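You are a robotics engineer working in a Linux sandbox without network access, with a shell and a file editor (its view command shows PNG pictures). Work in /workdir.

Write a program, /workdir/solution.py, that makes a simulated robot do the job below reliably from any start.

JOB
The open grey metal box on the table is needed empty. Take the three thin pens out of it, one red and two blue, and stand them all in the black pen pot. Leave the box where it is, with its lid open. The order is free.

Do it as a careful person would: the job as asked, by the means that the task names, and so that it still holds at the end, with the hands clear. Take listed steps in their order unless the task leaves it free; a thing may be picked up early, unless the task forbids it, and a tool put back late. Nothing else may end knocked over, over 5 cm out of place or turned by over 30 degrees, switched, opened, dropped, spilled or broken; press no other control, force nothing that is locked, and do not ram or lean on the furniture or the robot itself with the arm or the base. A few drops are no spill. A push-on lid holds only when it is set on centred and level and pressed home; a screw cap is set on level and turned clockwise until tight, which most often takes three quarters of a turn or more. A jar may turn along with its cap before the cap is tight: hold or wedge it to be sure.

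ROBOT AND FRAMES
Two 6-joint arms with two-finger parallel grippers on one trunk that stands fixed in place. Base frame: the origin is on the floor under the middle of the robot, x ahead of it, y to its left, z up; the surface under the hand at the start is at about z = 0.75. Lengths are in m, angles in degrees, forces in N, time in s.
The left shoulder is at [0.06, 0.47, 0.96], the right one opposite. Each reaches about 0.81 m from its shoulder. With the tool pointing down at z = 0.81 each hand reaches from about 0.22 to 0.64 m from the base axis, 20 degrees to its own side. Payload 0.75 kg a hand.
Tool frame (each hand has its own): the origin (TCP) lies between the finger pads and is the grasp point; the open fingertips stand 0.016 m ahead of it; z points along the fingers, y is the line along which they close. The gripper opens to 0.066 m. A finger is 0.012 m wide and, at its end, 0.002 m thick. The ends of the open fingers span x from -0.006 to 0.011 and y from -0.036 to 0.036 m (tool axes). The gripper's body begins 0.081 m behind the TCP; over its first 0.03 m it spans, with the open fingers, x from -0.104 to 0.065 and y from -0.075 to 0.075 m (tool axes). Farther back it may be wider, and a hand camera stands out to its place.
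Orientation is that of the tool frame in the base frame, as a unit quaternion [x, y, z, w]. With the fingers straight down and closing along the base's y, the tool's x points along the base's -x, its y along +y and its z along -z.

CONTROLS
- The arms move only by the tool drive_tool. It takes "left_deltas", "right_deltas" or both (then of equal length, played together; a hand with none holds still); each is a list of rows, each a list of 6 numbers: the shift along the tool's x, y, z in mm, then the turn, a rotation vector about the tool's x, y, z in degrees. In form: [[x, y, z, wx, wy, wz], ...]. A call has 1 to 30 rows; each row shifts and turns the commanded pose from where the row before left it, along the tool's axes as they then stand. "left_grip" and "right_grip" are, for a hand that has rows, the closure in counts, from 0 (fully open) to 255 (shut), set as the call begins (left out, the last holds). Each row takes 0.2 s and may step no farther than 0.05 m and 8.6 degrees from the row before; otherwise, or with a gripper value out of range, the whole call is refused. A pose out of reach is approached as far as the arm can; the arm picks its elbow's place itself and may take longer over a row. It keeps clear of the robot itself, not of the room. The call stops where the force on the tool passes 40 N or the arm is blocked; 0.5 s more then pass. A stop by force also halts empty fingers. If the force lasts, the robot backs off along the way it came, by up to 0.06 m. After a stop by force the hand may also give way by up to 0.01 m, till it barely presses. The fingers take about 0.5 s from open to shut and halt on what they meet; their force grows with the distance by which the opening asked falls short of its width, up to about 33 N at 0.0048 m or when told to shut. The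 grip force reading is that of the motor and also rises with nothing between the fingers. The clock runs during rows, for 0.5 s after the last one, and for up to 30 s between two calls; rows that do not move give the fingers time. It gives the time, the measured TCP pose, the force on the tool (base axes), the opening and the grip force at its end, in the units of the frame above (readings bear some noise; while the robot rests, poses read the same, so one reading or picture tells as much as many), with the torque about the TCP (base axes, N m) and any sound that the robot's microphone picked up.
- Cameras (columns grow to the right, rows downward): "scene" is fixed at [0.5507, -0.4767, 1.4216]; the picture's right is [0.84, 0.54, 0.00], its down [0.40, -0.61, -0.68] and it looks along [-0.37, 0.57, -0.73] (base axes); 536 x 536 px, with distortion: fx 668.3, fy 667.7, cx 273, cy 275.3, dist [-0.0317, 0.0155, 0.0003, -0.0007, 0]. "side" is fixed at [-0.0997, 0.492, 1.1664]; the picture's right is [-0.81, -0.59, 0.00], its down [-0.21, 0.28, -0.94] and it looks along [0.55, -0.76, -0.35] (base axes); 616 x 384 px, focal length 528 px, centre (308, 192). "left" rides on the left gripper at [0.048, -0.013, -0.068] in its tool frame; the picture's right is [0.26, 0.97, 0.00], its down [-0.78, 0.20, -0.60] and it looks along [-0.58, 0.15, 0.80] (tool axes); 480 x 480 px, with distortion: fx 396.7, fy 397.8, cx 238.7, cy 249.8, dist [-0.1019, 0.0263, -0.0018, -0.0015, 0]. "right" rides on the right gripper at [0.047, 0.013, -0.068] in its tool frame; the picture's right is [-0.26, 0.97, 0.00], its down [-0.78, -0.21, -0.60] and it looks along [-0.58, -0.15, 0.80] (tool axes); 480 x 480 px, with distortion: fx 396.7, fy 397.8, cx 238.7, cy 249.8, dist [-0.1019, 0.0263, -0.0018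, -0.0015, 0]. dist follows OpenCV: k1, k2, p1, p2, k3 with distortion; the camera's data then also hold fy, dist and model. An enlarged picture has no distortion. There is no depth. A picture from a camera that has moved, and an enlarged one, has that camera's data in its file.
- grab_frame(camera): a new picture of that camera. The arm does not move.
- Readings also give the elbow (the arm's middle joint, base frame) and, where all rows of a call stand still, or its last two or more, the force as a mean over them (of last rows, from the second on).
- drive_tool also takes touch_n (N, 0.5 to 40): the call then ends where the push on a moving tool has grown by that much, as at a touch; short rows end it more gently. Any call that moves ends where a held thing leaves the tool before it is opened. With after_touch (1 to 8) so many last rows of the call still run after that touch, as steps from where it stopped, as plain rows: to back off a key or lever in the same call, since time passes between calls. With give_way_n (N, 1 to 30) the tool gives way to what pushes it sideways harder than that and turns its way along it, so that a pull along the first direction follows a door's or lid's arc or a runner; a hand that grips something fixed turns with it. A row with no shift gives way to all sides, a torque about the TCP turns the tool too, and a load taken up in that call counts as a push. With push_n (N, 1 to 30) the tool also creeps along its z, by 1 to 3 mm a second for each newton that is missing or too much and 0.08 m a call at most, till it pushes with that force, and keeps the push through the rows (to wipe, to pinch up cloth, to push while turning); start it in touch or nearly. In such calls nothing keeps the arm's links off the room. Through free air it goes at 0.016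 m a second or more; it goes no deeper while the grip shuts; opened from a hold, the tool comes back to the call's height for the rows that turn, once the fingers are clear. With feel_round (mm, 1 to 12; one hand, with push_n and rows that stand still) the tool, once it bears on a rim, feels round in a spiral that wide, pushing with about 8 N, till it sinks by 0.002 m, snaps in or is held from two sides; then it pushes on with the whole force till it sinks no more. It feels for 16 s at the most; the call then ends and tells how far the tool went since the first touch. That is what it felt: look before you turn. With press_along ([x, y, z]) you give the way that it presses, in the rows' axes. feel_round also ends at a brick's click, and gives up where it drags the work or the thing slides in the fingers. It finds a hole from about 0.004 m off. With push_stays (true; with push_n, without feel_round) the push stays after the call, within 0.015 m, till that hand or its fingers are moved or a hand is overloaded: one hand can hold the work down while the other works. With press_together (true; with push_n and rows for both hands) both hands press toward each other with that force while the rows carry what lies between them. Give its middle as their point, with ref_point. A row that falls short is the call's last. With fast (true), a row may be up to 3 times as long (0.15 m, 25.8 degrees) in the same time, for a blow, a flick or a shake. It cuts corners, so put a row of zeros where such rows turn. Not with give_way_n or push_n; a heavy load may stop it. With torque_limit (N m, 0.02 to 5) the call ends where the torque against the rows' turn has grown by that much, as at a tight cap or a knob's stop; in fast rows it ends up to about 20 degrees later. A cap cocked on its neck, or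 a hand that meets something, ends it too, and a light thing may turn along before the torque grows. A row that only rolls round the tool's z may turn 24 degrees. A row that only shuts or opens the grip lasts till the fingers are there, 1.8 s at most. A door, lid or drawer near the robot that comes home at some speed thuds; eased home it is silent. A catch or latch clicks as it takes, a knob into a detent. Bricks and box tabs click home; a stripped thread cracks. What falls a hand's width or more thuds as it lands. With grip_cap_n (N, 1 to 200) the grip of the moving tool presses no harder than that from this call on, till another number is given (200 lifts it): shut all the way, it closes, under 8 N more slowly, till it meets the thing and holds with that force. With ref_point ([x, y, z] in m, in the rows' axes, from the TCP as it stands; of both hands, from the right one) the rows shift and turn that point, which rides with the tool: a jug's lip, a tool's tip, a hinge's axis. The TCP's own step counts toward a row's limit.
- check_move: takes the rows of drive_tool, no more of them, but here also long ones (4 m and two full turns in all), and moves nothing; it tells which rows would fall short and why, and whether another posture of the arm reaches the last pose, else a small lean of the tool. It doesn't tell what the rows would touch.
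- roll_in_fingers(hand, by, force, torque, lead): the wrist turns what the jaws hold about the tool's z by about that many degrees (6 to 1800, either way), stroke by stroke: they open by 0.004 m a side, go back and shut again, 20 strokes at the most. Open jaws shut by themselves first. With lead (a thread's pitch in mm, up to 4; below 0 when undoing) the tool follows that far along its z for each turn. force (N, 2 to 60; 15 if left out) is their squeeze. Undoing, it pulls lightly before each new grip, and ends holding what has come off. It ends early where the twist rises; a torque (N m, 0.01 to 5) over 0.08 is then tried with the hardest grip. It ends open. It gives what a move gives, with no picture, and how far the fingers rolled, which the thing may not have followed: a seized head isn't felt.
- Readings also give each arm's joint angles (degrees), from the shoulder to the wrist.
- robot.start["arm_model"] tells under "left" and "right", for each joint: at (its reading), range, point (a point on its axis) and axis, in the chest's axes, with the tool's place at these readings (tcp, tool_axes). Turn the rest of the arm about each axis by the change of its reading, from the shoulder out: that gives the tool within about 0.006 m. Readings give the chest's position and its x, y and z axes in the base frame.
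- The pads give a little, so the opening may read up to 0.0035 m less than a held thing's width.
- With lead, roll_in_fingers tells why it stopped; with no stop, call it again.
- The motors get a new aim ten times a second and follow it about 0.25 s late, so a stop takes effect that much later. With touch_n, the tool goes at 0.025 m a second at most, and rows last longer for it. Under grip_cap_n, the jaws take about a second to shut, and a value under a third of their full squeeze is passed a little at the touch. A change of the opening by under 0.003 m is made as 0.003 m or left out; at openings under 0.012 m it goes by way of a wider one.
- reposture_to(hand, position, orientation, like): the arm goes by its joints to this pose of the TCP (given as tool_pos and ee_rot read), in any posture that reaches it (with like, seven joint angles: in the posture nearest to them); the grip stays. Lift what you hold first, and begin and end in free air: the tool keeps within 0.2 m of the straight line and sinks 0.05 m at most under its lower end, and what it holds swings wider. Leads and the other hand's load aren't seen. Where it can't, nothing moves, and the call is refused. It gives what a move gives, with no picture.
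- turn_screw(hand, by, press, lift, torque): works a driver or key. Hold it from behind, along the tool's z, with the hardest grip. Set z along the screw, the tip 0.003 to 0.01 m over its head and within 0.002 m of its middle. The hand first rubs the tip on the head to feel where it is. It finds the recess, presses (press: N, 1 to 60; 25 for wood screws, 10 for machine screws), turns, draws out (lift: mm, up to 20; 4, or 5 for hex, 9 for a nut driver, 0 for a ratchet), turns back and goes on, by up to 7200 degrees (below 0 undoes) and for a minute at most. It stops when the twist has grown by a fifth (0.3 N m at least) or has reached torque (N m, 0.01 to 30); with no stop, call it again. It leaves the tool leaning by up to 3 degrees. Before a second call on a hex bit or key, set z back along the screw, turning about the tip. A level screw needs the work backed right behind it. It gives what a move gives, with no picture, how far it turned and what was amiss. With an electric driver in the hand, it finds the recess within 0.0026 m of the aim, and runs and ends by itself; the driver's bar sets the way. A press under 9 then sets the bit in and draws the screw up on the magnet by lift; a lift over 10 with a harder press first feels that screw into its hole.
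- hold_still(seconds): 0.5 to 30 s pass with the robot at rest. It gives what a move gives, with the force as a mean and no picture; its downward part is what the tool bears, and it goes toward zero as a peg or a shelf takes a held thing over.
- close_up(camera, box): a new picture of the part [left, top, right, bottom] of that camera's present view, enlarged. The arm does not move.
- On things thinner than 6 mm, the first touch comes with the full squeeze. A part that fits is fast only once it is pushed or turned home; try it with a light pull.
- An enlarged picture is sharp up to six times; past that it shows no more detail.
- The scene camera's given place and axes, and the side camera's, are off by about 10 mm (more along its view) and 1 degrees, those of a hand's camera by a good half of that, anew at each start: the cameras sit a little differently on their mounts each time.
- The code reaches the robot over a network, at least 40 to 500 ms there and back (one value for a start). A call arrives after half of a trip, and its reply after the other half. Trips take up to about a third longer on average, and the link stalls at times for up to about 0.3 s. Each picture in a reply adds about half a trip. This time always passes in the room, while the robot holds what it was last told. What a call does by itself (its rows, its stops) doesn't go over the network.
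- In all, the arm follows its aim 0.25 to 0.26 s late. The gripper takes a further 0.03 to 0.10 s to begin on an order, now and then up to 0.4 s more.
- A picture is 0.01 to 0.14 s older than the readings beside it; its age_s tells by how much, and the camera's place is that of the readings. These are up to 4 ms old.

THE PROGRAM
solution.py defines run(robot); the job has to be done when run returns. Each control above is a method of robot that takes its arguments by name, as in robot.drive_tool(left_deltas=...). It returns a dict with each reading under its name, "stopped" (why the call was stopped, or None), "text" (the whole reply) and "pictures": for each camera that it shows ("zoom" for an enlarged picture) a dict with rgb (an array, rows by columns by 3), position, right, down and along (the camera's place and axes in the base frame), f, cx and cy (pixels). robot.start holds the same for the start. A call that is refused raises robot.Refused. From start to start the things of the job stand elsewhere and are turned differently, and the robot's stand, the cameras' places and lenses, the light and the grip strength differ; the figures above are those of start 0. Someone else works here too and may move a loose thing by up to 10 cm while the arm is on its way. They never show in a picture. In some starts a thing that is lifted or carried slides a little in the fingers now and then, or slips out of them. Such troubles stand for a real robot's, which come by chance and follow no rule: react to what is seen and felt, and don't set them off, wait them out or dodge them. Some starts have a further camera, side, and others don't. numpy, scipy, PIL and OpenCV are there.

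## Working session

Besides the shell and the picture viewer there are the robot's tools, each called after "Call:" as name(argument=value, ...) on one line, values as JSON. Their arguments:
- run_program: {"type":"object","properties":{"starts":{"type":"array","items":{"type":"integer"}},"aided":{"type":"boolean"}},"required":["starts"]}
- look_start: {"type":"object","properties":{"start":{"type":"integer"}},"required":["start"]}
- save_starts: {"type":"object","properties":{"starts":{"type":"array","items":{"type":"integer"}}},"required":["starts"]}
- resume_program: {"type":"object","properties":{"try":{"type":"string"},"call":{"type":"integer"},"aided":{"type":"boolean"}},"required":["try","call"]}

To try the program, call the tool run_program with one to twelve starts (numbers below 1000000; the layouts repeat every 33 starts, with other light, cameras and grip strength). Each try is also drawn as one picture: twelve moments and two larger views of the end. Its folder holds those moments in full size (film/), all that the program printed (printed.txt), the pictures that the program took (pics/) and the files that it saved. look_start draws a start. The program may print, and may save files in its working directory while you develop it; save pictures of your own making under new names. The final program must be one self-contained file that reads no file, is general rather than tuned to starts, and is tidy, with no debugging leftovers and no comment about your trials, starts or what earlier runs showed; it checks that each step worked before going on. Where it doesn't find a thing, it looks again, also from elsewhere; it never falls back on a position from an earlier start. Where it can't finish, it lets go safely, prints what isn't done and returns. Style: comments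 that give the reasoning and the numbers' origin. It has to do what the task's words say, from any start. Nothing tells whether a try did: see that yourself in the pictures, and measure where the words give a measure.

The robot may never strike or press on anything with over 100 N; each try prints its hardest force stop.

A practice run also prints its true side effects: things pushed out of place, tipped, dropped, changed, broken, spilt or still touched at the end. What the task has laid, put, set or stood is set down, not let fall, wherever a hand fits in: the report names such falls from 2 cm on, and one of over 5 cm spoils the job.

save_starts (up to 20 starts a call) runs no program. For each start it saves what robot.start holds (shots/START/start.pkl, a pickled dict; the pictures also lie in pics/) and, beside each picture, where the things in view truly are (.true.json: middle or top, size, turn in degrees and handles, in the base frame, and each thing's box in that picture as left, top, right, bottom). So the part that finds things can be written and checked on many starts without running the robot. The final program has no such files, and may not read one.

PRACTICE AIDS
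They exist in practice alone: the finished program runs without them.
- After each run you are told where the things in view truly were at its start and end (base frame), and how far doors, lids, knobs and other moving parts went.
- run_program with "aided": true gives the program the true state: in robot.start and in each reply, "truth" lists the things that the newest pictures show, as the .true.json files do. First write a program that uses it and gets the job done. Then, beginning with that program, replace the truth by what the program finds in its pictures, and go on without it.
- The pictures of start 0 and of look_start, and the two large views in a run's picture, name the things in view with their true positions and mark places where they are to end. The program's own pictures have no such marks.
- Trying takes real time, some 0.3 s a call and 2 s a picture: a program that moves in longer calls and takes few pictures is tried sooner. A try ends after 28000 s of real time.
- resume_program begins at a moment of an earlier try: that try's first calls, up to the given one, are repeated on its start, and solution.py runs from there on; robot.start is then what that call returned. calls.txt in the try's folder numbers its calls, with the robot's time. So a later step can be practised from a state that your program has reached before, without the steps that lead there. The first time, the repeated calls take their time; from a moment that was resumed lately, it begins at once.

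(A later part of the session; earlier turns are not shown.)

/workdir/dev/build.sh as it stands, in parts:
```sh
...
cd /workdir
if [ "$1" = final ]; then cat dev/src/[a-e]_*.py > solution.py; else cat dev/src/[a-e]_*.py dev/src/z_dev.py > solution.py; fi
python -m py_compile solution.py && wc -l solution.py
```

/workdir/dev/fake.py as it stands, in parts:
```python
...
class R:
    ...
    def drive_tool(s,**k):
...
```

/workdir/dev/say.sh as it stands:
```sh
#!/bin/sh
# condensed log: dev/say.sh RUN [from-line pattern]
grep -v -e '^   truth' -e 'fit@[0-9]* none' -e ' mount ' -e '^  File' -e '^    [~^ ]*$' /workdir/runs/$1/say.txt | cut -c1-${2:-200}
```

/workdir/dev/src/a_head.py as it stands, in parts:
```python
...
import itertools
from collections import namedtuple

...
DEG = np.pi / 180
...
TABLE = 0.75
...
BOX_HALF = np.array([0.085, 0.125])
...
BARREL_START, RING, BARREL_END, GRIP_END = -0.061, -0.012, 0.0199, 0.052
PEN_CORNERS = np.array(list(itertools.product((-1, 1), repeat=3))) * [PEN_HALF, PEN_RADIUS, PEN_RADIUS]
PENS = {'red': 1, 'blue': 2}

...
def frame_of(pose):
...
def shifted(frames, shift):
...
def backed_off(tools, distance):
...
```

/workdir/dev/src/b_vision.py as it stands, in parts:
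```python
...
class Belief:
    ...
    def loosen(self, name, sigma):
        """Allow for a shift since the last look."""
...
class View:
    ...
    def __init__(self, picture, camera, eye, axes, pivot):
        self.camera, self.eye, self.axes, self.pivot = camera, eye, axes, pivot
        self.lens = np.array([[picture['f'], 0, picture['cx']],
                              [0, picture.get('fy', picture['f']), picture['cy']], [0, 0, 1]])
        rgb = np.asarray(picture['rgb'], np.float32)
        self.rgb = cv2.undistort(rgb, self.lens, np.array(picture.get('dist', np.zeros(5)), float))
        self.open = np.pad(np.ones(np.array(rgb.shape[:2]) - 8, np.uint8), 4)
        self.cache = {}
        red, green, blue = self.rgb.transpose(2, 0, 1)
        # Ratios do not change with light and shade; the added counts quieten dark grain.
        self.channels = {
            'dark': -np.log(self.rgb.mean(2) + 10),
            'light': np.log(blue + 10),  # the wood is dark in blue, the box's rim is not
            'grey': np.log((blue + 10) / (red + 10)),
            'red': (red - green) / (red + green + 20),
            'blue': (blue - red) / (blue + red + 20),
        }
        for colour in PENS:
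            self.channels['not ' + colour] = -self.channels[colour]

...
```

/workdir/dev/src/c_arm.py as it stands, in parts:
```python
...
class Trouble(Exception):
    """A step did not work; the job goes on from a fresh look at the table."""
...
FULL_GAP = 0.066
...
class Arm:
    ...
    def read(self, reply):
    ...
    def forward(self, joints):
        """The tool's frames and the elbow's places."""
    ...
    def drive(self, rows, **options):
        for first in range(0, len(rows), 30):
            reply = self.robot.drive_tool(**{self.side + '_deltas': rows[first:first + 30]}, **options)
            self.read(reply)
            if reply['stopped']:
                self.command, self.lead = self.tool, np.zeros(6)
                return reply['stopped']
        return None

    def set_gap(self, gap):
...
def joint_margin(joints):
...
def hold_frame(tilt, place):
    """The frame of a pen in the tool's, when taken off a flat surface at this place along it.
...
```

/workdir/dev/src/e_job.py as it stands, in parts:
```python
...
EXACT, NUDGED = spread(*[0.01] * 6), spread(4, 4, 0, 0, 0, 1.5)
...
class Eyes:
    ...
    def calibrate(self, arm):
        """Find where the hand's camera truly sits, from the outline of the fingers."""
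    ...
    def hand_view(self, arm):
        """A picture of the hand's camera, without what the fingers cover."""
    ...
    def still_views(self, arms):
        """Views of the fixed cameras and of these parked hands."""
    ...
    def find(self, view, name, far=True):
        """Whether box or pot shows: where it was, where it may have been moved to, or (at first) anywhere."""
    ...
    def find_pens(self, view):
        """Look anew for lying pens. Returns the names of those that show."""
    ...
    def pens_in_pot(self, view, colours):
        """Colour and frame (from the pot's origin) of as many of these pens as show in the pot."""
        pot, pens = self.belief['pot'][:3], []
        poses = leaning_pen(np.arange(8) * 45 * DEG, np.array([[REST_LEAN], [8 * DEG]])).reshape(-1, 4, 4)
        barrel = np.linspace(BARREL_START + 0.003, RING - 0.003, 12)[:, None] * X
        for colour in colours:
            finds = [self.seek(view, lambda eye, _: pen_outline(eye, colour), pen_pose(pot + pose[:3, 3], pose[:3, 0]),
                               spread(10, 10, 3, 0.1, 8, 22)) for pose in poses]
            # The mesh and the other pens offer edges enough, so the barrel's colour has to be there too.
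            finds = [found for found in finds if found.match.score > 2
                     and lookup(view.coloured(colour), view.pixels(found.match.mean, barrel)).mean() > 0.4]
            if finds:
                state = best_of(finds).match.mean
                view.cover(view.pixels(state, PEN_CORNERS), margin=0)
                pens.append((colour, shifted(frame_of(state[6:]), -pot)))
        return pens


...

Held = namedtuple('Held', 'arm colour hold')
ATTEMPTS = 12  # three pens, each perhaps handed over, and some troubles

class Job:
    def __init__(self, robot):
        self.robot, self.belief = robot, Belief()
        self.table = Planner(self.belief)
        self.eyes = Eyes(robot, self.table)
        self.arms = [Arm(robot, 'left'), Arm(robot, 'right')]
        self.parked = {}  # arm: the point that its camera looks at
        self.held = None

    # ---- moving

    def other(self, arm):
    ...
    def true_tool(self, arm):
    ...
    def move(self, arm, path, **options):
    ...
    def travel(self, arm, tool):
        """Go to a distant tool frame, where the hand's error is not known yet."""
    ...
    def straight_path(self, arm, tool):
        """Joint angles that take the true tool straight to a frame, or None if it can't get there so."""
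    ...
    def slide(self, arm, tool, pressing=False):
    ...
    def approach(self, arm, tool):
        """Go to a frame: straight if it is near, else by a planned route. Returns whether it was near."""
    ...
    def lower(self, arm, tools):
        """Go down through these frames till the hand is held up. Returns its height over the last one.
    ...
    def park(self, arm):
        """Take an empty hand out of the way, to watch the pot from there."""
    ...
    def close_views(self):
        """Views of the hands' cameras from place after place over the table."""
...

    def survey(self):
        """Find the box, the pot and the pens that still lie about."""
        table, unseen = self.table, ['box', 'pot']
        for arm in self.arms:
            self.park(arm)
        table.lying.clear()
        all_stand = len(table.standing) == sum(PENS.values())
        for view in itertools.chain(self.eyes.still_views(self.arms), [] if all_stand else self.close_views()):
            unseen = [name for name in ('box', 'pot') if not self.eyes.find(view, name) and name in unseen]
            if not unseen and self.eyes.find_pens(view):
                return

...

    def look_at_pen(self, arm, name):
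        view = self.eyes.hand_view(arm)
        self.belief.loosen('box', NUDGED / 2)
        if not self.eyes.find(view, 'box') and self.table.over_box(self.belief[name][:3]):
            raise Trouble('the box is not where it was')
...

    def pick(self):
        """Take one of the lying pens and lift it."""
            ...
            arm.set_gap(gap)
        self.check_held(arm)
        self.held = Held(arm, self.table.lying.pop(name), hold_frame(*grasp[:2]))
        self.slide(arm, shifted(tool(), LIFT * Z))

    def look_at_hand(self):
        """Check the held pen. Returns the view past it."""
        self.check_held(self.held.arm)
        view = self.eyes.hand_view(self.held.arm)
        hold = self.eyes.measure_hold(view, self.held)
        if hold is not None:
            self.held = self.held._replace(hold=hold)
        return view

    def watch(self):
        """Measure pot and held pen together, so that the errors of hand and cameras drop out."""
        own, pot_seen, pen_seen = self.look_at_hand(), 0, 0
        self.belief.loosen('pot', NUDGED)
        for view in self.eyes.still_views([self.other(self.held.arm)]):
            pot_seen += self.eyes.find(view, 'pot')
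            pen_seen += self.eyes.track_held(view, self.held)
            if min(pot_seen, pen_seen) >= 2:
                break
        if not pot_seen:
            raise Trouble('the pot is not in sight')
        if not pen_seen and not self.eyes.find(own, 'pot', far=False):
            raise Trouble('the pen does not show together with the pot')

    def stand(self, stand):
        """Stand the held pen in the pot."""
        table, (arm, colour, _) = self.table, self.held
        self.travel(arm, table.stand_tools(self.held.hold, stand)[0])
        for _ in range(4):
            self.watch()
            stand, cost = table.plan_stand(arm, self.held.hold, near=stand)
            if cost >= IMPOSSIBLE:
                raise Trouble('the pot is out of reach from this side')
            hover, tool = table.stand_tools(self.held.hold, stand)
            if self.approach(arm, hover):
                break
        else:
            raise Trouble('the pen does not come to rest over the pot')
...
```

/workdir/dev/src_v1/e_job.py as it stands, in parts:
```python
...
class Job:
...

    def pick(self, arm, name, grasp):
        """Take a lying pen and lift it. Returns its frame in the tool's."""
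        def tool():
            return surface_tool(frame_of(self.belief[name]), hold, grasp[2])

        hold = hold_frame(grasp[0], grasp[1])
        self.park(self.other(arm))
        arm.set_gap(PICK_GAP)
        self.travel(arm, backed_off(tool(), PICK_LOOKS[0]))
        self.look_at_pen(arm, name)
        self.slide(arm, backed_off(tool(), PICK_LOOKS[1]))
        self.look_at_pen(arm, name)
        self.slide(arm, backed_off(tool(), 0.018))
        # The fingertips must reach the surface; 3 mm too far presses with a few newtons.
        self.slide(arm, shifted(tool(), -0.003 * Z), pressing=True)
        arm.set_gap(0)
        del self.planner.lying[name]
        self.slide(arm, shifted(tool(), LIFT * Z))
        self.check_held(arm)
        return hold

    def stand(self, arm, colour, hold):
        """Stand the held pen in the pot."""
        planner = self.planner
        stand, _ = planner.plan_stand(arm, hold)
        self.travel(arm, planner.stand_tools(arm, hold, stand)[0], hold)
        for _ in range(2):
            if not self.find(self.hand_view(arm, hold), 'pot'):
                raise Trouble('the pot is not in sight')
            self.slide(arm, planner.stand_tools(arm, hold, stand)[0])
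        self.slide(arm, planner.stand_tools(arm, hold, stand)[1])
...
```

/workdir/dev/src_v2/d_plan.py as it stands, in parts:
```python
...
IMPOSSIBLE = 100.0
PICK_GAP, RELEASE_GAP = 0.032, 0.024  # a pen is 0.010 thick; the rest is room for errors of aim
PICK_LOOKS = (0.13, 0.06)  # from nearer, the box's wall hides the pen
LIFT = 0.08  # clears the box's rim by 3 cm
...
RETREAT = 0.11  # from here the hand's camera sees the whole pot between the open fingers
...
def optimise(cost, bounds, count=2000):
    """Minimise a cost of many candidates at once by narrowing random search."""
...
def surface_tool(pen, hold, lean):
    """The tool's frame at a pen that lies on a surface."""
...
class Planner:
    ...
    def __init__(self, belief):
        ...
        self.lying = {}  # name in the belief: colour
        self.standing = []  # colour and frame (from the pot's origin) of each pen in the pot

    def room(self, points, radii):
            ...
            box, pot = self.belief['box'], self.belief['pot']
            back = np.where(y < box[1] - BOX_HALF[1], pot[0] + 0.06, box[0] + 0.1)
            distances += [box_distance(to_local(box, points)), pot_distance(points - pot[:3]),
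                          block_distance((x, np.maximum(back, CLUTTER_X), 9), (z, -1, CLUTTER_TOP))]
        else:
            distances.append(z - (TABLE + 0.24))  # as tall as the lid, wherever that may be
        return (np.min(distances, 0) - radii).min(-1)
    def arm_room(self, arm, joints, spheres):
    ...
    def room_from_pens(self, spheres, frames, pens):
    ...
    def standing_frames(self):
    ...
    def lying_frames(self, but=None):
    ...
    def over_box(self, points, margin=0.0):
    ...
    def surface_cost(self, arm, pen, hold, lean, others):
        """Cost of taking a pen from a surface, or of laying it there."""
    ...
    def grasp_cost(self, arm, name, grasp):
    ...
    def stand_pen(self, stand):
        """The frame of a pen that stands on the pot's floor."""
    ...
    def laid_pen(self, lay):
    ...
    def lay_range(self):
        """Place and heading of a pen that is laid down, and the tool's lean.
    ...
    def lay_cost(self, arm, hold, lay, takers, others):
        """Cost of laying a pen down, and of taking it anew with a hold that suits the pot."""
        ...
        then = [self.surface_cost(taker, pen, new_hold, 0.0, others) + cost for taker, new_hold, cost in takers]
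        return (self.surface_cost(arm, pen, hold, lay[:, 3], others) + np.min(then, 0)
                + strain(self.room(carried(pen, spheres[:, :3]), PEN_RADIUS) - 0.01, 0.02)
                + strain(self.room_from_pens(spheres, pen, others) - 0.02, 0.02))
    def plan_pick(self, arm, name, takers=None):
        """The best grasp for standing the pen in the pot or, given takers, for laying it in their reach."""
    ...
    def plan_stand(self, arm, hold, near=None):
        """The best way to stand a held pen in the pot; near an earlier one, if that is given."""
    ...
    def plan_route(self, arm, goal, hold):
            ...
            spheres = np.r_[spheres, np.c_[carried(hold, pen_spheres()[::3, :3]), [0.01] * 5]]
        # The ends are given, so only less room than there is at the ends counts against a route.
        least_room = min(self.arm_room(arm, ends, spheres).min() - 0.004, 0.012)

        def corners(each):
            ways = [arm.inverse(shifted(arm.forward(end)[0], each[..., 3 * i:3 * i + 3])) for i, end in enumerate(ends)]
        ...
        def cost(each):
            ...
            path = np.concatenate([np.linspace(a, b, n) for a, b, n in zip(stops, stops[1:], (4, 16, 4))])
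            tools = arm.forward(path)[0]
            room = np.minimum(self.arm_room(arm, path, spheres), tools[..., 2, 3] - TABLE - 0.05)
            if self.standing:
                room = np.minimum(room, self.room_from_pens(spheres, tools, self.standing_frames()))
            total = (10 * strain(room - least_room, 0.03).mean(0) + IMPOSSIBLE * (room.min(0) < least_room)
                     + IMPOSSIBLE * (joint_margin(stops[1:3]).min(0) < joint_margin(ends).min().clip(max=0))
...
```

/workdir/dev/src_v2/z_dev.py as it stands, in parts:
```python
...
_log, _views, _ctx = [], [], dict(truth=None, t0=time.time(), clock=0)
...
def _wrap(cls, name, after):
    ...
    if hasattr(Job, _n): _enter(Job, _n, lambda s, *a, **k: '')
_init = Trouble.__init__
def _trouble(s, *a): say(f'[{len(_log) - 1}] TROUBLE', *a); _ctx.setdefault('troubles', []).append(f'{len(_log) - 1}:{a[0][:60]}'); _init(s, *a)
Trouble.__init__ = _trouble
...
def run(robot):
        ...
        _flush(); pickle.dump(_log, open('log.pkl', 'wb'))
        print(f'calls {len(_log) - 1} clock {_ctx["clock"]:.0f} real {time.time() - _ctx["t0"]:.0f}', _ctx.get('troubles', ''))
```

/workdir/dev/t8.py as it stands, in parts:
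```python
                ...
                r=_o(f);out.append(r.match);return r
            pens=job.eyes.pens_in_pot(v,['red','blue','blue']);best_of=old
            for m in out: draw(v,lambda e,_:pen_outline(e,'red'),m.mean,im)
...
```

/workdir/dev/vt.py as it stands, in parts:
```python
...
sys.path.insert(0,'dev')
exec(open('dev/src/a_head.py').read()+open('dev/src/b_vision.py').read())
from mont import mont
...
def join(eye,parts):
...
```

```bash
cd /workdir; python - <<'E'
def sub(f,a,b,n=1):
    s=open(f).read(); assert s.count(a)>=1,(f,a); open(f,'w').write(s.replace(a,b) if n==0 else s.replace(a,b,n))
H,B,A,D,J=['dev/src/'+n for n in ('a_head.py','b_vision.py','c_arm.py','d_plan.py','e_job.py')]
sub(H,"PENS = {'red': 1, 'blue': 2}","PENS = Counter(red=1, blue=2)")
sub(H,"from collections import namedtuple","from collections import Counter, namedtuple")
sub(J,"""        barrel = np.linspace(BARREL_START + 0.003, RING - 0.003, 12)[:, None] * X
""","""        barrel = np.array([x * X + 0.003 * out for x in np.linspace(BARREL_START, RING, 8) for out in (Y, Z, -Y, -Z)])
""")
sub(J,"found.match.score > 2\n","found.match.score > 4\n")
sub(J,"""        for colour in PENS:
            for found in [""","""        for colour in PENS - self.table.seen_in_pot:
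            for found in [""")
sub(D,"""        self.standing = []  # colour and frame (from the pot's origin) of each pen in the pot
""","""        self.standing = []  # colour and frame (from the pot's origin) of each pen put into the pot
        self.seen_in_pot = Counter()  # the colours that showed there at the last look
""")
sub(D,"""            back = np.where(y < box[1] - BOX_HALF[1], pot[0] + 0.06, box[0] + 0.1)
""","""            back = np.where(y < box[1] - BOX_HALF[1], pot[0] + 0.06, box[0] + 0.1)
            for place in (self.belief[name][:3] for name in self.lying):
                if not self.over_box(place):  # where a pen lies in plain view, the table is free
                    back = np.maximum(back, (place[0] + 0.03) * (abs(y - place[1]) < 0.15))
""")
sub(D,"""        return (self.surface_cost(arm, pen, hold, lay[:, 3], others) + np.min(then, 0)
""","""        return (self.surface_cost(arm, pen, hold, lay[:, 3], others) + np.min(then or [0], 0)
""")
s=open(J).read()
i=s.index("    def survey(self)"); j=s.index("    def look_at_pen")
s=s[:i]+'''    def look_into_pot(self, view, colours):
        pens = self.eyes.pens_in_pot(view, colours)
        self.table.seen_in_pot = Counter(colour for colour, _ in pens)
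        if len(pens) >= len(self.table.standing):
            self.table.standing = pens

    def missing(self):
        return PENS - self.table.seen_in_pot

    def survey(self):
        """Look from more and more places till a pen shows lying about, or all show in the pot."""
        table, unseen = self.table, ['box', 'pot']
        for arm in self.arms:
            self.park(arm)
        for view in itertools.chain(self.eyes.still_views(self.arms), self.close_views()):
            shown = [name for name in ('box', 'pot') if self.eyes.find(view, name)]
            unseen = [name for name in unseen if name not in shown]
            if unseen:
                continue
            for name in self.eyes.find_pens(view):
                if all(self.misses(arm, name) >= PATIENCE for arm in self.arms):
                    del table.lying[name]
            if table.lying:
                return
            # A pen that slipped may have fallen into the pot, and one may have hidden another.
            if 'pot' in shown and np.linalg.norm(view.eye - self.belief['pot'][:3]) < 0.4:
                before = table.seen_in_pot
                self.look_into_pot(view, PENS.elements())
                table.seen_in_pot |= before
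                if not self.missing():
                    return

    # ---- handling pens

    def check_held(self, arm):
        # A pen is 0.010 m thick, 0.012 with its clip, and the pads give by up to 0.0035.
        if not 0.005 < arm.gap < 0.016:
            raise Trouble(f'there is no pen in the {arm.side} hand')

    def misses(self, arm, name):
        """How often this arm has failed to take a pen from where this one lies."""
        return sum(np.linalg.norm(place - self.belief[name][:3]) < 0.03 for each, place in self.failures if each is arm)

    def choose(self, arms, names):
        """The easiest pick. A pen is laid down on the way only if that is clearly easier."""
        plans = []
        for relay in (False, True):
            takers = self.table.takers(self.arms) if relay else None
            for arm, name in itertools.product(arms, names):
                grasp, cost = self.table.plan_pick(arm, name, takers)
                if cost < IMPOSSIBLE and self.misses(arm, name) < PATIENCE:
                    plans.append((cost + 2 * relay + self.misses(arm, name), arm, name, grasp))
            plans.sort(key=lambda plan: plan[0])
            if plans and plans[0][0] < 3:
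                break
        if not plans:
            self.failures += [(arm, self.belief[name][:3]) for arm in arms for name in names] * PATIENCE
            raise Trouble('no hand can take a pen')
        return plans[0][1:]

'''+s[j:]
i=s.index("    def pick(self)"); j=s.index("    def look_at_hand")
s=s[:i]+'''    def pick(self, arm, name, grasp):
        """Take a lying pen and lift it."""
        def tool():
            return surface_tool(frame_of(self.belief[name]), hold_frame(*grasp[:2]), grasp[2])

        self.failures.append((arm, self.belief[name][:3]))  # taken back once the pen is held
        self.park(self.other(arm))
        arm.set_gap(PICK_GAP)
        self.travel(arm, backed_off(tool(), PICK_LOOKS[0]))
        for _ in range(3):
            self.look_at_pen(arm, name)
            if self.table.grasp_cost(arm, name, grasp) > 3:
                grasp = self.choose([arm], [name])[2]
            if np.linalg.norm(backed_off(tool(), PICK_LOOKS[0])[:3, 3] - self.true_tool(arm)[:3, 3]) < 0.035:
                break
            self.approach(arm, backed_off(tool(), PICK_LOOKS[0]))
        self.slide(arm, backed_off(tool(), PICK_LOOKS[1]))
        self.look_at_pen(arm, name)
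        self.slide(arm, backed_off(tool(), 0.018))
        # The fingertips must get past the pen's middle, so they are sent a little into what it lies on.
        # A leaning hand rests on one finger, and can go deeper once that has come nearer to the pen.
        for gap in (0.018, 0):
            self.slide(arm, shifted(tool(), -0.005 * Z), pressing=True)
            arm.set_gap(gap)
        self.check_held(arm)
        self.failures.pop()
        self.held = Held(arm, self.table.lying.pop(name), hold_frame(*grasp[:2]))
        self.slide(arm, shifted(tool(), LIFT * Z))

'''+s[j:]
i=s.index("        self.check_held(arm)\n        if short > 0.04")
s=s[:i]+'''        self.check_held(arm)
        if short > 0.04:  # from there on it would slide down along the pen that is in its way
            raise Trouble('something is in the way in the pot')
        pot = self.belief['pot'][:3]
        for view in self.eyes.still_views([self.other(arm)]):
            if self.eyes.find(view, 'pot'):
                break
        if np.linalg.norm(self.belief['pot'][:3] - pot) > 0.02:
            raise Trouble('the pot is not where it was')
        arm.set_gap(RELEASE_GAP)
        self.held = None
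        if sum(each == colour for each, _ in table.standing) == PENS[colour]:  # this one had come out again
            table.standing = [pen for pen in table.standing if pen[0] != colour]
        table.standing.append((colour, shifted(table.stand_pen(stand), -pot)))
        self.slide(arm, backed_off(self.true_tool(arm), RETREAT))
        arm.set_gap(FULL_GAP)
        view = self.eyes.hand_view(arm)
        self.belief.loosen('pot', NUDGED)
        self.look_into_pot(view, [colour for colour, _ in table.standing] if self.eyes.find(view, 'pot') else [])

    def lay_down(self):
        """Lay the held pen down, if possible where it can be taken with a hold that suits the pot."""
        table, (arm, _, hold) = self.table, self.held
        for takers in (table.takers(self.arms), []):
            lay, cost = optimise(lambda each: table.lay_cost(arm, hold, each, takers, table.lying_frames()), table.lay_range())
            if cost < IMPOSSIBLE:
                break
        else:
            raise Trouble('there is no place to lay the pen down')
        tool = surface_tool(table.laid_pen(lay), hold, lay[3])
        self.travel(arm, shifted(tool, LIFT * Z))
        self.slide(arm, shifted(tool, 0.02 * Z))
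        self.lower(arm, [shifted(tool, height * Z) for height in np.arange(0.004, -0.03, -0.007)])
        arm.set_gap(PICK_GAP)
        self.held = None
        table.lying.clear()
        self.slide(arm, backed_off(tool, PICK_LOOKS[0]))

    def put_away(self):
        self.look_at_hand()
        stand, cost = self.table.plan_stand(self.held.arm, self.held.hold)
        if cost < IMPOSSIBLE:
            self.stand(stand)
        else:
            self.lay_down()

    # ---- the whole

    def recover(self):
        """Get the hands clear after a trouble, keeping a pen that is still held."""
        self.table.lying.clear()
        if self.held and self.held.arm.gap < 0.005:
            self.held = None
        for arm in self.arms:
            if arm not in self.parked:
                if not self.held and arm.gap < PICK_GAP - 0.005:
                    arm.set_gap(RELEASE_GAP)
                for height in (0.10, 0.05, 0.02):
                    path = self.straight_path(arm, shifted(self.true_tool(arm), height * Z))
                    if path is not None:
                        self.move(arm, path)
                        break

    def next_pen(self):
        """Deal with one pen. Returns whether there may be more to do."""
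        if not self.held:
            if not self.table.lying:
                self.survey()
            if not self.table.lying:
                return False
            self.pick(*self.choose(self.arms, self.table.lying))
        self.put_away()
        return bool(self.missing())

    def stand_clear(self):
        if self.held:
            self.lay_down()
        for arm in self.arms:
            self.park(arm)

    def repeat(self, step, attempts):
        """Do a step till it has no more to do, getting clear after each trouble. Returns the last trouble."""
        trouble = None
        for _ in range(attempts):
            try:
                if trouble:
                    self.recover()
                trouble = None
                if not step():
                    break
            except Trouble as caught:
                trouble = caught
        return trouble

    def do(self):
        for arm in self.arms:
            self.eyes.calibrate(arm)
        trouble = self.repeat(self.next_pen, ATTEMPTS)
        if trouble:
            self.repeat(self.recover, 1)
        trouble = self.repeat(self.stand_clear, 3) or trouble
        if self.missing():
            print('Not done: not seen in the pot:', ', '.join(f'a {colour} pen' for colour in self.missing().elements()))
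        if trouble:
            print('Last trouble:', trouble)


def run(robot):
    Job(robot).do()
'''
open(J,'w').write(s)
sub(J,"ATTEMPTS = 12  # three pens, each perhaps handed over, and some troubles","ATTEMPTS = 18  # three pens, each perhaps laid down on the way, and a dozen troubles\nPATIENCE = 3  # failed picks of one arm at one place")
sub(J,"        self.held = None\n\n    # ---- moving","        self.held = None\n        self.failures = []  # arm and place of each pick that failed\n\n    # ---- moving")
sub(A,"""            reply = self.robot.drive_tool(**{self.side + '_deltas': rows[first:first + 30]}, **options)
""","""            reply = self.robot.drive_tool(**{self.side + '_deltas': rows[first:first + 30]}, **options)
""")
Z='dev/src/z_dev.py'
sub(Z,"_init = Trouble.__init__","""def _grip(s, r):
    t = [t for t in _log[-1][2].get('truth') or [] if t['name'] == 'pen']
    if not _ctx.get('looked') is s.held.arm or _ctx.get('picked'): _ctx.setdefault('grips', []).append(f"{s.held.arm.side[0]}{_ctx['lean']:.0f}/{s.held.arm.gap * 1e3:.1f}/{(np.linalg.inv(_ctx['hold']) @ s.held.hold)[2, 3] * 1e3:.1f}")
    _ctx['looked'] = s.held.arm; _ctx['picked'] = False
def _picked(s, r, arm, name, grasp): _ctx.update(picked=True, hold=s.held.hold, lean=grasp[2] / DEG)
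_wrap(Job, 'pick', _picked); _wrap(Job, 'look_at_hand', _grip)
_wrap(Job, 'lower', lambda s, r, a, t: len(t) == 5 and t[0][2, 3] > 0.85 and _ctx.setdefault('shorts', []).append(round(r * 1e3)))
_init = Trouble.__init__""")
sub(Z,"""_ctx.get('troubles', ''))""","""*_ctx.get('grips', ''), _ctx.get('shorts', ''), _ctx.get('troubles', ''))""")
sub(Z,"f'{len(_log) - 1}:{a[0][:60]}'","f'{len(_log) - 1}:{\"LOST\" if \"left the tool\" in a[0] else a[0][:50]}'")
E
dev/build.sh; cat dev/fake.py; sed -i "s/pens_in_pot(v,\['red','blue','blue'\])/pens_in_pot(v,PENS.elements())/" dev/t8.py; OMP_NUM_THREADS=1 python dev/t8.py 012_start0 012_start6
```

```text
1538 solution.py
# dry run: perfect arm, start pictures only (checks for exceptions up to the first look)
import sys,pickle,os,numpy as np
os.makedirs('/tmp/dry',exist_ok=True);src=open('/workdir/solution.py').read();d=pickle.load(open(f'/workdir/shots/{sys.argv[1]}/start.pkl','rb'));os.chdir('/tmp/dry')
exec(src)
class R:
    Refused=RuntimeError
    def __init__(s): s.start=d;s.r={k:v for k,v in d.items()}
    def drive_tool(s,**k):
        for h in('left','right'):
            for row in k.get(h+'_deltas',[]):
                assert np.linalg.norm(row[:3])<50 and np.linalg.norm(row[3:])<8.6
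                Q=Rotation.from_quat(s.r[h+'_ee_rot']);s.r[h+'_tool_pos']=list(s.r[h+'_tool_pos']+Q.apply(row[:3])/1e3);s.r[h+'_ee_rot']=list((Q*Rotation.from_rotvec(row[3:],degrees=True)).as_quat())
        return dict(s.r,stopped=None,text='')
    def grab_frame(s,camera): return dict(s.r,stopped=None,text='')
run(R())
012_start0 45 True 1 ['b'] [(17.7, 0.84)] 
012_start0 76 True 2 ['r', 'b'] [(13.6, 0.73), (12.6, 0.7)] 
012_start0 103 True 3 ['r', 'b', 'b'] [(12.5, 0.72), (14.1, 0.78), (8.7, 0.87)] 
012_start6 45 True 1 ['b'] [(18.2, 0.85)] 
012_start6 152 True 2 ['b', 'b'] [(14.9, 0.76), (8.3, 0.66)] 
```

Call:
run_program(starts=[4,6,2,3,5,7], aided=true)

```text
start 4: the program ran to its end; ended at 239 s after 110 calls; force stops 0; side effects: none; picture: runs/014_start4/film.png
truly, at the start (base frame, m): pen middle [0.45, -0.043, 0.759], turned 0.0 degrees; pen pot top [0.35, -0.262, 0.754], turned -89.0 degrees; pen middle [0.45, 0.007, 0.759], turned 0.0 degrees; pen middle [0.45, 0.057, 0.759], turned 0.0 degrees; pen pot middle [0.35, -0.262, 0.799], turned -89.0 degrees; cash box hook middle [0.359, 0.096, 0.782], turned to 70.0 degrees (shut 0.0, open 70.0); cash box lid middle [0.58, 0.007, 0.883], turned to 105.0 degrees (shut 0.0, open 105.0); cash box middle [0.452, 0.007, 0.776], turned -90.0 degrees; small flat parcel middle [0.626, -0.345, 0.761], turned -108.0 degrees; long flat parcel middle [0.686, -0.357, 0.814], turned -54.0 degrees; red basket middle [0.71, -0.41, 0.81], turned -90.0 degrees
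truly, at the end (base frame, m): pen middle [0.343, -0.263, 0.812], turned -30.0 degrees; pen pot top [0.35, -0.262, 0.754], turned -89.0 degrees; pen middle [0.35, -0.25, 0.814], turned -22.0 degrees; pen middle [0.337, -0.274, 0.815], turned -32.0 degrees; pen pot middle [0.35, -0.262, 0.799], turned -89.0 degrees
truly, parts that move: cash box hook turns from 0 (shut) to 70 (open) degrees: 70 at the start, 70 to 70 on the way, 70 at the end; cash box lid turns from 0 (shut) to 105 (open) degrees: 105 at the start, 105 to 105 on the way, 105 at the end
calls 110 clock 239 real 282 r4/11.3/-0.0 r0/10.4/0.0 r17/9.3/0.0 [3, 1, -1]

start 6: the program ran to its end; ended at 167 s after 85 calls; force stops 0; side effects: none; picture: runs/014_start6/film.png
truly, at the start (base frame, m): pen middle [0.496, 0.0, 0.759], turned 0.0 degrees; pen pot top [0.471, -0.235, 0.754], turned 134.0 degrees; pen middle [0.496, 0.05, 0.759], turned 0.0 degrees; pen middle [0.496, 0.1, 0.759], turned 0.0 degrees; cash box hook middle [0.405, 0.139, 0.782], turned to 70.0 degrees (shut 0.0, open 70.0); pen pot middle [0.471, -0.235, 0.799], turned 134.0 degrees; cash box middle [0.498, 0.05, 0.776], turned -90.0 degrees; cash box lid middle [0.626, 0.05, 0.883], turned to 105.0 degrees (shut 0.0, open 105.0)
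truly, at the end (base frame, m): pen middle [0.474, -0.231, 0.813], turned -101.0 degrees; pen pot top [0.471, -0.235, 0.754], turned 134.0 degrees; pen middle [0.448, -0.136, 0.756], turned -7.0 degrees; pen middle [0.498, 0.101, 0.759], turned 0.0 degrees
truly, parts that move: cash box hook turns from 0 (shut) to 70 (open) degrees: 70 at the start, 70 to 70 on the way, 70 at the end; cash box lid turns from 0 (shut) to 105 (open) degrees: 105 at the start, 105 to 105 on the way, 105 at the end
Not done: not seen in the pot: a red pen, a blue pen
Last trouble: there is no clear way for the arm
calls 85 clock 167 real 214 r9/9.3/-0.9 r18/9.3/-1.7 [1] ['58:there is no clear way for the arm', '60:there is no clear way for the arm', '61:there is no clear way for the arm', '62:there is no clear way for the arm', '63:there is no clear way for the arm', '64:there is no clear way for the arm', '65:there is no clear way for the arm', '66:there is no clear way for the arm', '67:there is no clear way for the arm', '68:there is no clear way for the arm', '69:there is no clear way for the arm', '70:there is no clear way for the arm', '71:there is no clear way for the arm', '72:there is no clear way for the arm', '73:there is no clear way for the arm', '74:there is no clear way for the arm', '75:there is no clear way for the arm']

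start 2: the program ran to its end; ended at 228 s after 109 calls; force stops 0; side effects: none; picture: runs/014_start2/film.png
truly, at the start (base frame, m): pen middle [0.5, 0.178, 0.759], turned 0.0 degrees; pen pot top [0.414, -0.094, 0.754], turned 174.0 degrees; pen middle [0.5, 0.228, 0.759], turned 0.0 degrees; pen middle [0.5, 0.278, 0.759], turned 0.0 degrees; cash box hook middle [0.409, 0.317, 0.782], turned to 70.0 degrees (shut 0.0, open 70.0); cash box lid middle [0.63, 0.228, 0.883], turned to 105.0 degrees (shut 0.0, open 105.0); cash box middle [0.502, 0.228, 0.776], turned -90.0 degrees; pen pot middle [0.414, -0.094, 0.799], turned 174.0 degrees
truly, at the end (base frame, m): pen middle [0.409, -0.104, 0.813], turned 133.0 degrees; pen pot top [0.414, -0.093, 0.754], turned 173.0 degrees; pen middle [0.429, -0.092, 0.814], turned 113.0 degrees; pen middle [0.401, -0.095, 0.814], turned 74.0 degrees; cash box hook middle [0.41, 0.316, 0.782], turned to 70.0 degrees (shut 0.0, open 70.0); cash box lid middle [0.631, 0.228, 0.883], turned to 105.0 degrees (shut 0.0, open 105.0); cash box middle [0.502, 0.227, 0.776], turned -90.0 degrees; pen pot middle [0.414, -0.093, 0.799], turned 173.0 degrees
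truly, parts that move: cash box hook turns from 0 (shut) to 70 (open) degrees: 70 at the start, 70 to 70 on the way, 70 at the end; cash box lid turns from 0 (shut) to 105 (open) degrees: 105 at the start, 105 to 105 on the way, 105 at the end
calls 109 clock 228 real 271 l0/11.3/-1.6 l-0/11.5/-1.8 l-6/11.5/-1.9 [0, -3, -2]

start 3: the program ran to its end; ended at 242 s after 109 calls; force stops 0; side effects: none; picture: runs/014_start3/film.png
truly, at the start (base frame, m): pen middle [0.575, 0.1, 0.759], turned 0.0 degrees; pen pot top [0.475, -0.045, 0.754], turned 169.0 degrees; pen middle [0.575, 0.15, 0.759], turned 0.0 degrees; pen middle [0.575, 0.2, 0.759], turned 0.0 degrees; cash box hook middle [0.484, 0.239, 0.782], turned to 70.0 degrees (shut 0.0, open 70.0); cash box middle [0.577, 0.15, 0.776], turned -90.0 degrees; cash box lid middle [0.705, 0.15, 0.883], turned to 105.0 degrees (shut 0.0, open 105.0); pen pot middle [0.475, -0.045, 0.799], turned 169.0 degrees
truly, at the end (base frame, m): pen middle [0.473, -0.065, 0.816], turned 162.0 degrees; pen pot top [0.475, -0.045, 0.754], turned 169.0 degrees; pen middle [0.484, -0.04, 0.814], turned 141.0 degrees; pen middle [0.477, -0.051, 0.813], turned 148.0 degrees; cash box hook middle [0.485, 0.238, 0.782], turned to 70.0 degrees (shut 0.0, open 70.0); long flat parcel middle [0.686, -0.357, 0.814], turned -54.0 degrees
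truly, parts that move: cash box hook turns from 0 (shut) to 70 (open) degrees: 70 at the start, 70 to 70 on the way, 70 at the end; cash box lid turns from 0 (shut) to 105 (open) degrees: 105 at the start, 105 to 105 on the way, 105 at the end
calls 109 clock 242 real 274 l-0/11.4/-1.5 l-7/11.4/-0.5 l-5/11.4/-1.6 [1, 1, 4]

start 5: the program ran to its end; ended at 282 s after 125 calls; force stops 0; side effects: none; picture: runs/014_start5/film.png
truly, at the start (base frame, m): pen middle [0.496, 0.05, 0.759], turned 0.0 degrees; pen pot top [0.564, -0.097, 0.754], turned 78.0 degrees; pen middle [0.496, 0.1, 0.759], turned 0.0 degrees; pen middle [0.496, 0.15, 0.759], turned 0.0 degrees; cash box hook middle [0.405, 0.189, 0.782], turned to 70.0 degrees (shut 0.0, open 70.0); cash box lid middle [0.626, 0.1, 0.883], turned to 105.0 degrees (shut 0.0, open 105.0); cash box middle [0.498, 0.1, 0.776], turned -90.0 degrees; pen pot middle [0.564, -0.097, 0.799], turned 78.0 degrees
truly, at the end (base frame, m): pen middle [0.557, -0.101, 0.813], turned 88.0 degrees; pen pot top [0.562, -0.096, 0.754], turned 76.0 degrees; pen middle [0.567, -0.102, 0.812], turned 85.0 degrees; pen middle [0.544, -0.103, 0.816], turned 96.0 degrees; cash box hook middle [0.402, 0.189, 0.782], turned to 70.0 degrees (shut 0.0, open 70.0)
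truly, parts that move: cash box hook turns from 0 (shut) to 70 (open) degrees: 70 at the start, 70 to 70 on the way, 70 at the end; cash box lid turns from 0 (shut) to 105 (open) degrees: 105 at the start, 105 to 105 on the way, 105 at the end
calls 125 clock 282 real 328 l4/11.1/-1.7 l-4/11.3/-1.7 l-1/9.0/-0.0 [-1, -1, 1] ['29:LOST']

start 7: the program ran to its end; ended at 237 s after 119 calls; force stops 0; side effects: none; picture: runs/014_start7/film.png
truly, at the start (base frame, m): pen middle [0.45, 0.125, 0.759], turned 0.0 degrees; pen pot top [0.484, -0.061, 0.754], turned -158.0 degrees; pen middle [0.45, 0.175, 0.759], turned 0.0 degrees; pen middle [0.45, 0.225, 0.759], turned 0.0 degrees; cash box hook middle [0.359, 0.264, 0.782], turned to 70.0 degrees (shut 0.0, open 70.0); cash box lid middle [0.58, 0.175, 0.883], turned to 105.0 degrees (shut 0.0, open 105.0); cash box middle [0.452, 0.175, 0.776], turned -90.0 degrees; pen pot middle [0.484, -0.061, 0.799], turned -158.0 degrees
truly, at the end (base frame, m): pen middle [0.485, -0.065, 0.812], turned 155.0 degrees; pen pot top [0.482, -0.059, 0.754], turned -160.0 degrees; pen middle [0.395, -0.005, 0.755], turned 7.0 degrees; pen middle [0.49, -0.054, 0.812], turned 160.0 degrees; cash box lid middle [0.584, 0.175, 0.883], turned to 105.0 degrees (shut 0.0, open 105.0); cash box hook middle [0.361, 0.26, 0.782], turned to 70.0 degrees (shut 0.0, open 70.0); cash box middle [0.455, 0.172, 0.776], turned -89.0 degrees
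truly, parts that move: cash box hook turns from 0 (shut) to 70 (open) degrees: 70 at the start, 70 to 70 on the way, 70 at the end; cash box lid turns from 0 (shut) to 105 (open) degrees: 105 at the start, 105 to 105 on the way, 105 at the end
Not done: not seen in the pot: a red pen
Last trouble: there is no clear way for the arm
calls 119 clock 237 real 293 l0/11.4/-1.9 l-6/11.4/-2.6 l4/12.2/-1.0 [2, -2] ['90:there is no clear way for the arm', '92:there is no clear way for the arm', '94:there is no clear way for the arm', '96:there is no clear way for the arm', '97:there is no clear way for the arm', '98:there is no clear way for the arm', '99:there is no clear way for the arm', '100:there is no clear way for the arm', '101:there is no clear way for the arm', '102:there is no clear way for the arm', '103:there is no clear way for the arm', '104:there is no clear way for the arm', '105:there is no clear way for the arm', '106:there is no clear way for the arm', '107:there is no clear way for the arm', '108:there is no clear way for the arm']
```

```bash
cd /workdir; dev/say.sh 014_start6 200 | grep -B8 -A12 -m1 TROUBLE; echo; dev/say.sh 014_start7 200 | grep -B8 -A22 -m1 TROUBLE
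```

```text
   gap@54 right 0.018 -> 0.018
   go@55 right n1 p [469.3  47.4 773.8] err [4.5 4.1 8.8] dq [-0.1 -0.3 -0.7 -0.1 -0.5 -0.2] q [53 60 52 -7 42 62] lead [-0.   0.5  0.5  0.1 -0.9 -0.2] F [9.2, 13.4, 11.9] gap 0.018
   gap@56 right 0 -> 0.0093
   go@57 right n6 p [466.5  42.6 845.9] err [ 1.7 -0.7 -4.1] dq [-0.1  0.6 -0.5 -0.1  0.1 -0. ] q [53 53 49 -6 52 61] lead [ 0.1 -2.5  0.1  0.2 -0.1 -0.1] F [-1.0, -1.1, -8.6] gap 0.0093
[57 t=127] put_away 
   fit@58 right red step sc 9.5 sh 0.99 chi 0.9 cam [ 0. -0.  0. -0. -0. -0.] obj [-4.8  0.4 -1.7  0.   1.3  0.3]
   plan_stand [189.3   5.7  -1.4 -24.1  -0.3] cost 2.00
[58 t=127] stand 
[58] TROUBLE there is no clear way for the arm
[58 t=127] recover 
   go@59 right n7 p [466.1  42.2 943.3] err [-0.4 -0.4 -2.6] dq [-0.   0.3 -0.2  0.1  0.3 -0.3] q [53 51 35 -5 69 59] lead [ 0.1  0.3  0.2  0.1 -0.3  0.1] F [-19.2, -26.1, -5.1] gap 0.0093
[59 t=130] put_away 
   fit@60 right red step sc 10.0 sh 0.99 chi 0.1 cam [ 0. -0. -0. -0.  0.  0.] obj [-0.5  0.1  0.2  0.   0.2 -0.2]
   plan_stand [189.6   4.    2.  -19.1  -6.1] cost 1.93
[60 t=130] stand 
[60] TROUBLE there is no clear way for the arm
[60 t=130] recover 
[60 t=130] put_away 
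   fit@61 right red step sc 10.0 sh 0.99 chi 0.1 cam [ 0. -0. -0. -0.  0.  0.] obj [-0.2  0.   0.1  0.   0.1 -0.1]
   plan_stand [189.6   4.    2.  -19.1  -6.1] cost 1.93
[61 t=130] stand 

   gap@86 left 0.018 -> 0.0179
   go@87 left n1 p [409.4 167.6 770.7] err [ 5.4 -6.4  6.2] dq [-0.1 -0.4 -0.7  0.2 -0.6 -0.5] q [-45  35  97  15  43 -57] lead [ 0.3  0.6  0.4 -0.3 -0.1  0. ] F [3.7, -8.6, 11.8] gap 0.0179
   gap@88 left 0 -> 0.0122
   go@89 left n6 p [407.5 174.6 850.9] err [3.5 0.6 1.4] dq [ 0.3  0.1 -0.4  0.1  0.1 -0.4] q [-45  26  95  13  56 -54] lead [-0.1 -1.8 -0.5 -0.4  0.2  0.4] F [-1.8, 2.3, -9.8] gap 0.0122
[89 t=190] put_away 
   fit@90 left red step sc 19.5 sh 0.97 chi 1.7 cam [ 0.  -0.2  0.  -0.  -0.  -0. ] obj [-2.9  2.2 -1.   0.   1.8  1.2]
   plan_stand [150.2   6.1 -16.3 -18.9  13.2] cost 2.15
[90 t=190] stand 
[90] TROUBLE there is no clear way for the arm
[90 t=190] recover 
   go@91 left n7 p [407.  174.6 952.7] err [-0.5  0.   1.8] dq [-0.  -0.3  0.   0.   0.1 -0. ] q [-45  18  86  11  72 -50] lead [-0.  -1.5 -0.6 -0.4  0.1  0.4] F [-2.1, 0.9, -8.9] gap 0.0122
[91 t=193] put_away 
   fit@92 left red step sc 20.5 sh 0.95 chi 0.2 cam [ 0. -0. -0. -0.  0. -0.] obj [-0.2  0.3  0.1  0.   0.2  0.1]
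   plan_stand [148.1  10.2 -14.8 -25.6  12.9] cost 2.03
[92 t=193] stand 
[92] TROUBLE there is no clear way for the arm
[92 t=193] recover 
   go@93 left n7 p [ 406.9  173.5 1052.2] err [-0.1 -1.1 -0.5] dq [-0.1  0.1 -0.  -0.1 -0.2  0.3] q [-45  16  70  11  89 -46] lead [ 0.1 -1.6 -0.6 -0.3  0.3  0.2] F [-2.1, 1.4, -10.5] gap 0.0122
[93 t=196] put_away 
   fit@94 left red step sc 21.8 sh 0.99 chi 0.1 cam [-0. -0.  0. -0. -0. -0.] obj [ 0.2  0.1 -0.1  0.  -0.2  0. ]
   plan_stand [150.    6.8 -11.9 -26.   10.1] cost 2.14
[94 t=196] stand 
[94] TROUBLE there is no clear way for the arm
[94 t=196] recover 
   go@95 left n7 p [ 408.4  173.9 1150.2] err [ 1.5  0.4 -2. ] dq [ 0.1  0.3 -0.1  0.2  0.1  0. ] q [-45  24  39  12 113 -41] lead [-0.   0.3 -0.5  0.1  0.2  0.1] F [-18.2, 19.2, -19.4] gap 0.0122
[95 t=199] put_away 
   fit@96 left red step sc 21.9 sh 1.00 chi 0.2 cam [-0. -0.  0. -0. -0. -0.] obj [ 0.6  0.  -0.4  0.  -0.2 -0. ]
   plan_stand [149.4   8.4 -18.  -21.2  15.7] cost 1.86
[96 t=199] stand 
[96] TROUBLE there is no clear way for the arm
[96 t=199] recover 
```

```bash
cd /workdir; python - <<'E'
def sub(f,a,b,n=1):
    s=open(f).read(); assert s.count(a)>=1,(f,a); open(f,'w').write(s.replace(a,b) if n==0 else s.replace(a,b,n))
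H,B,A,D,J,Z=['dev/src/'+n for n in ('a_head.py','b_vision.py','c_arm.py','d_plan.py','e_job.py','z_dev.py')]
sub(D,"""        # The ends are given, so only less room than there is at the ends counts against a route.
        least_room = min(self.arm_room(arm, ends, spheres).min() - 0.004, 0.012)

""","""
        def room_at(joints):
            tools = arm.forward(joints)[0]
            return np.min([self.arm_room(arm, joints, spheres), tools[..., 2, 3] - TABLE - 0.05,
                           self.room_from_pens(spheres, tools, self.standing_frames())], 0)

        # The ends are given, so only less room than there is at the ends counts against a route.
        least_room = min(room_at(ends).min() - 0.004, 0.012)

""")
sub(D,"""            tools = arm.forward(path)[0]
            room = np.minimum(self.arm_room(arm, path, spheres), tools[..., 2, 3] - TABLE - 0.05)
            if self.standing:
                room = np.minimum(room, self.room_from_pens(spheres, tools, self.standing_frames()))
""","""            tools, room = arm.forward(path)[0], room_at(path)
""")
sub(J,"""                for height in (0.10, 0.05, 0.02):
                    path = self.straight_path(arm, shifted(self.true_tool(arm), height * Z))
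                    if path is not None:
                        self.move(arm, path)
                        break
""","""                # Straight up, as far as that goes: 0.15 m takes a pen out of the pot.
                rise = np.clip(TABLE + 0.27 - arm.tool[2, 3], 0, 0.15)
                for share in (1, 0.7, 0.4, 0.2):
                    path = self.straight_path(arm, shifted(self.true_tool(arm), share * rise * Z))
                    if path is not None and joint_margin(path[-1]) > min(joint_margin(arm.joints) - DEG, 0):
                        self.move(arm, path)
                        break
""")
sub(J,"Held = namedtuple('Held', 'arm colour hold')","Held = namedtuple('Held', 'arm colour hold tries')")
sub(J,"hold_frame(*grasp[:2]))\n        self.slide(arm, shifted(tool(), LIFT","hold_frame(*grasp[:2]), 0)\n        self.slide(arm, shifted(tool(), LIFT")
sub(J,"table, (arm, colour, _) = self.table, self.held","table, arm, colour = self.table, self.held.arm, self.held.colour")
sub(J,"table, (arm, _, hold) = self.table, self.held","table, arm, hold = self.table, self.held.arm, self.held.hold")
sub(J,"""        if cost < IMPOSSIBLE:
            self.stand(stand)
""","""        self.held = self.held._replace(tries=self.held.tries + 1)
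        if cost < IMPOSSIBLE and self.held.tries <= PATIENCE:
            self.stand(stand)
""")
sub(J,"PATIENCE = 3  # failed picks of one arm at one place","PATIENCE = 3  # tries of the same thing in the same way")
sub(Z,"_ctx.get('troubles', ''))","_ctx.get('troubles', [])[:8] or '')")
E
dev/build.sh
```

```text
1544 solution.py
```

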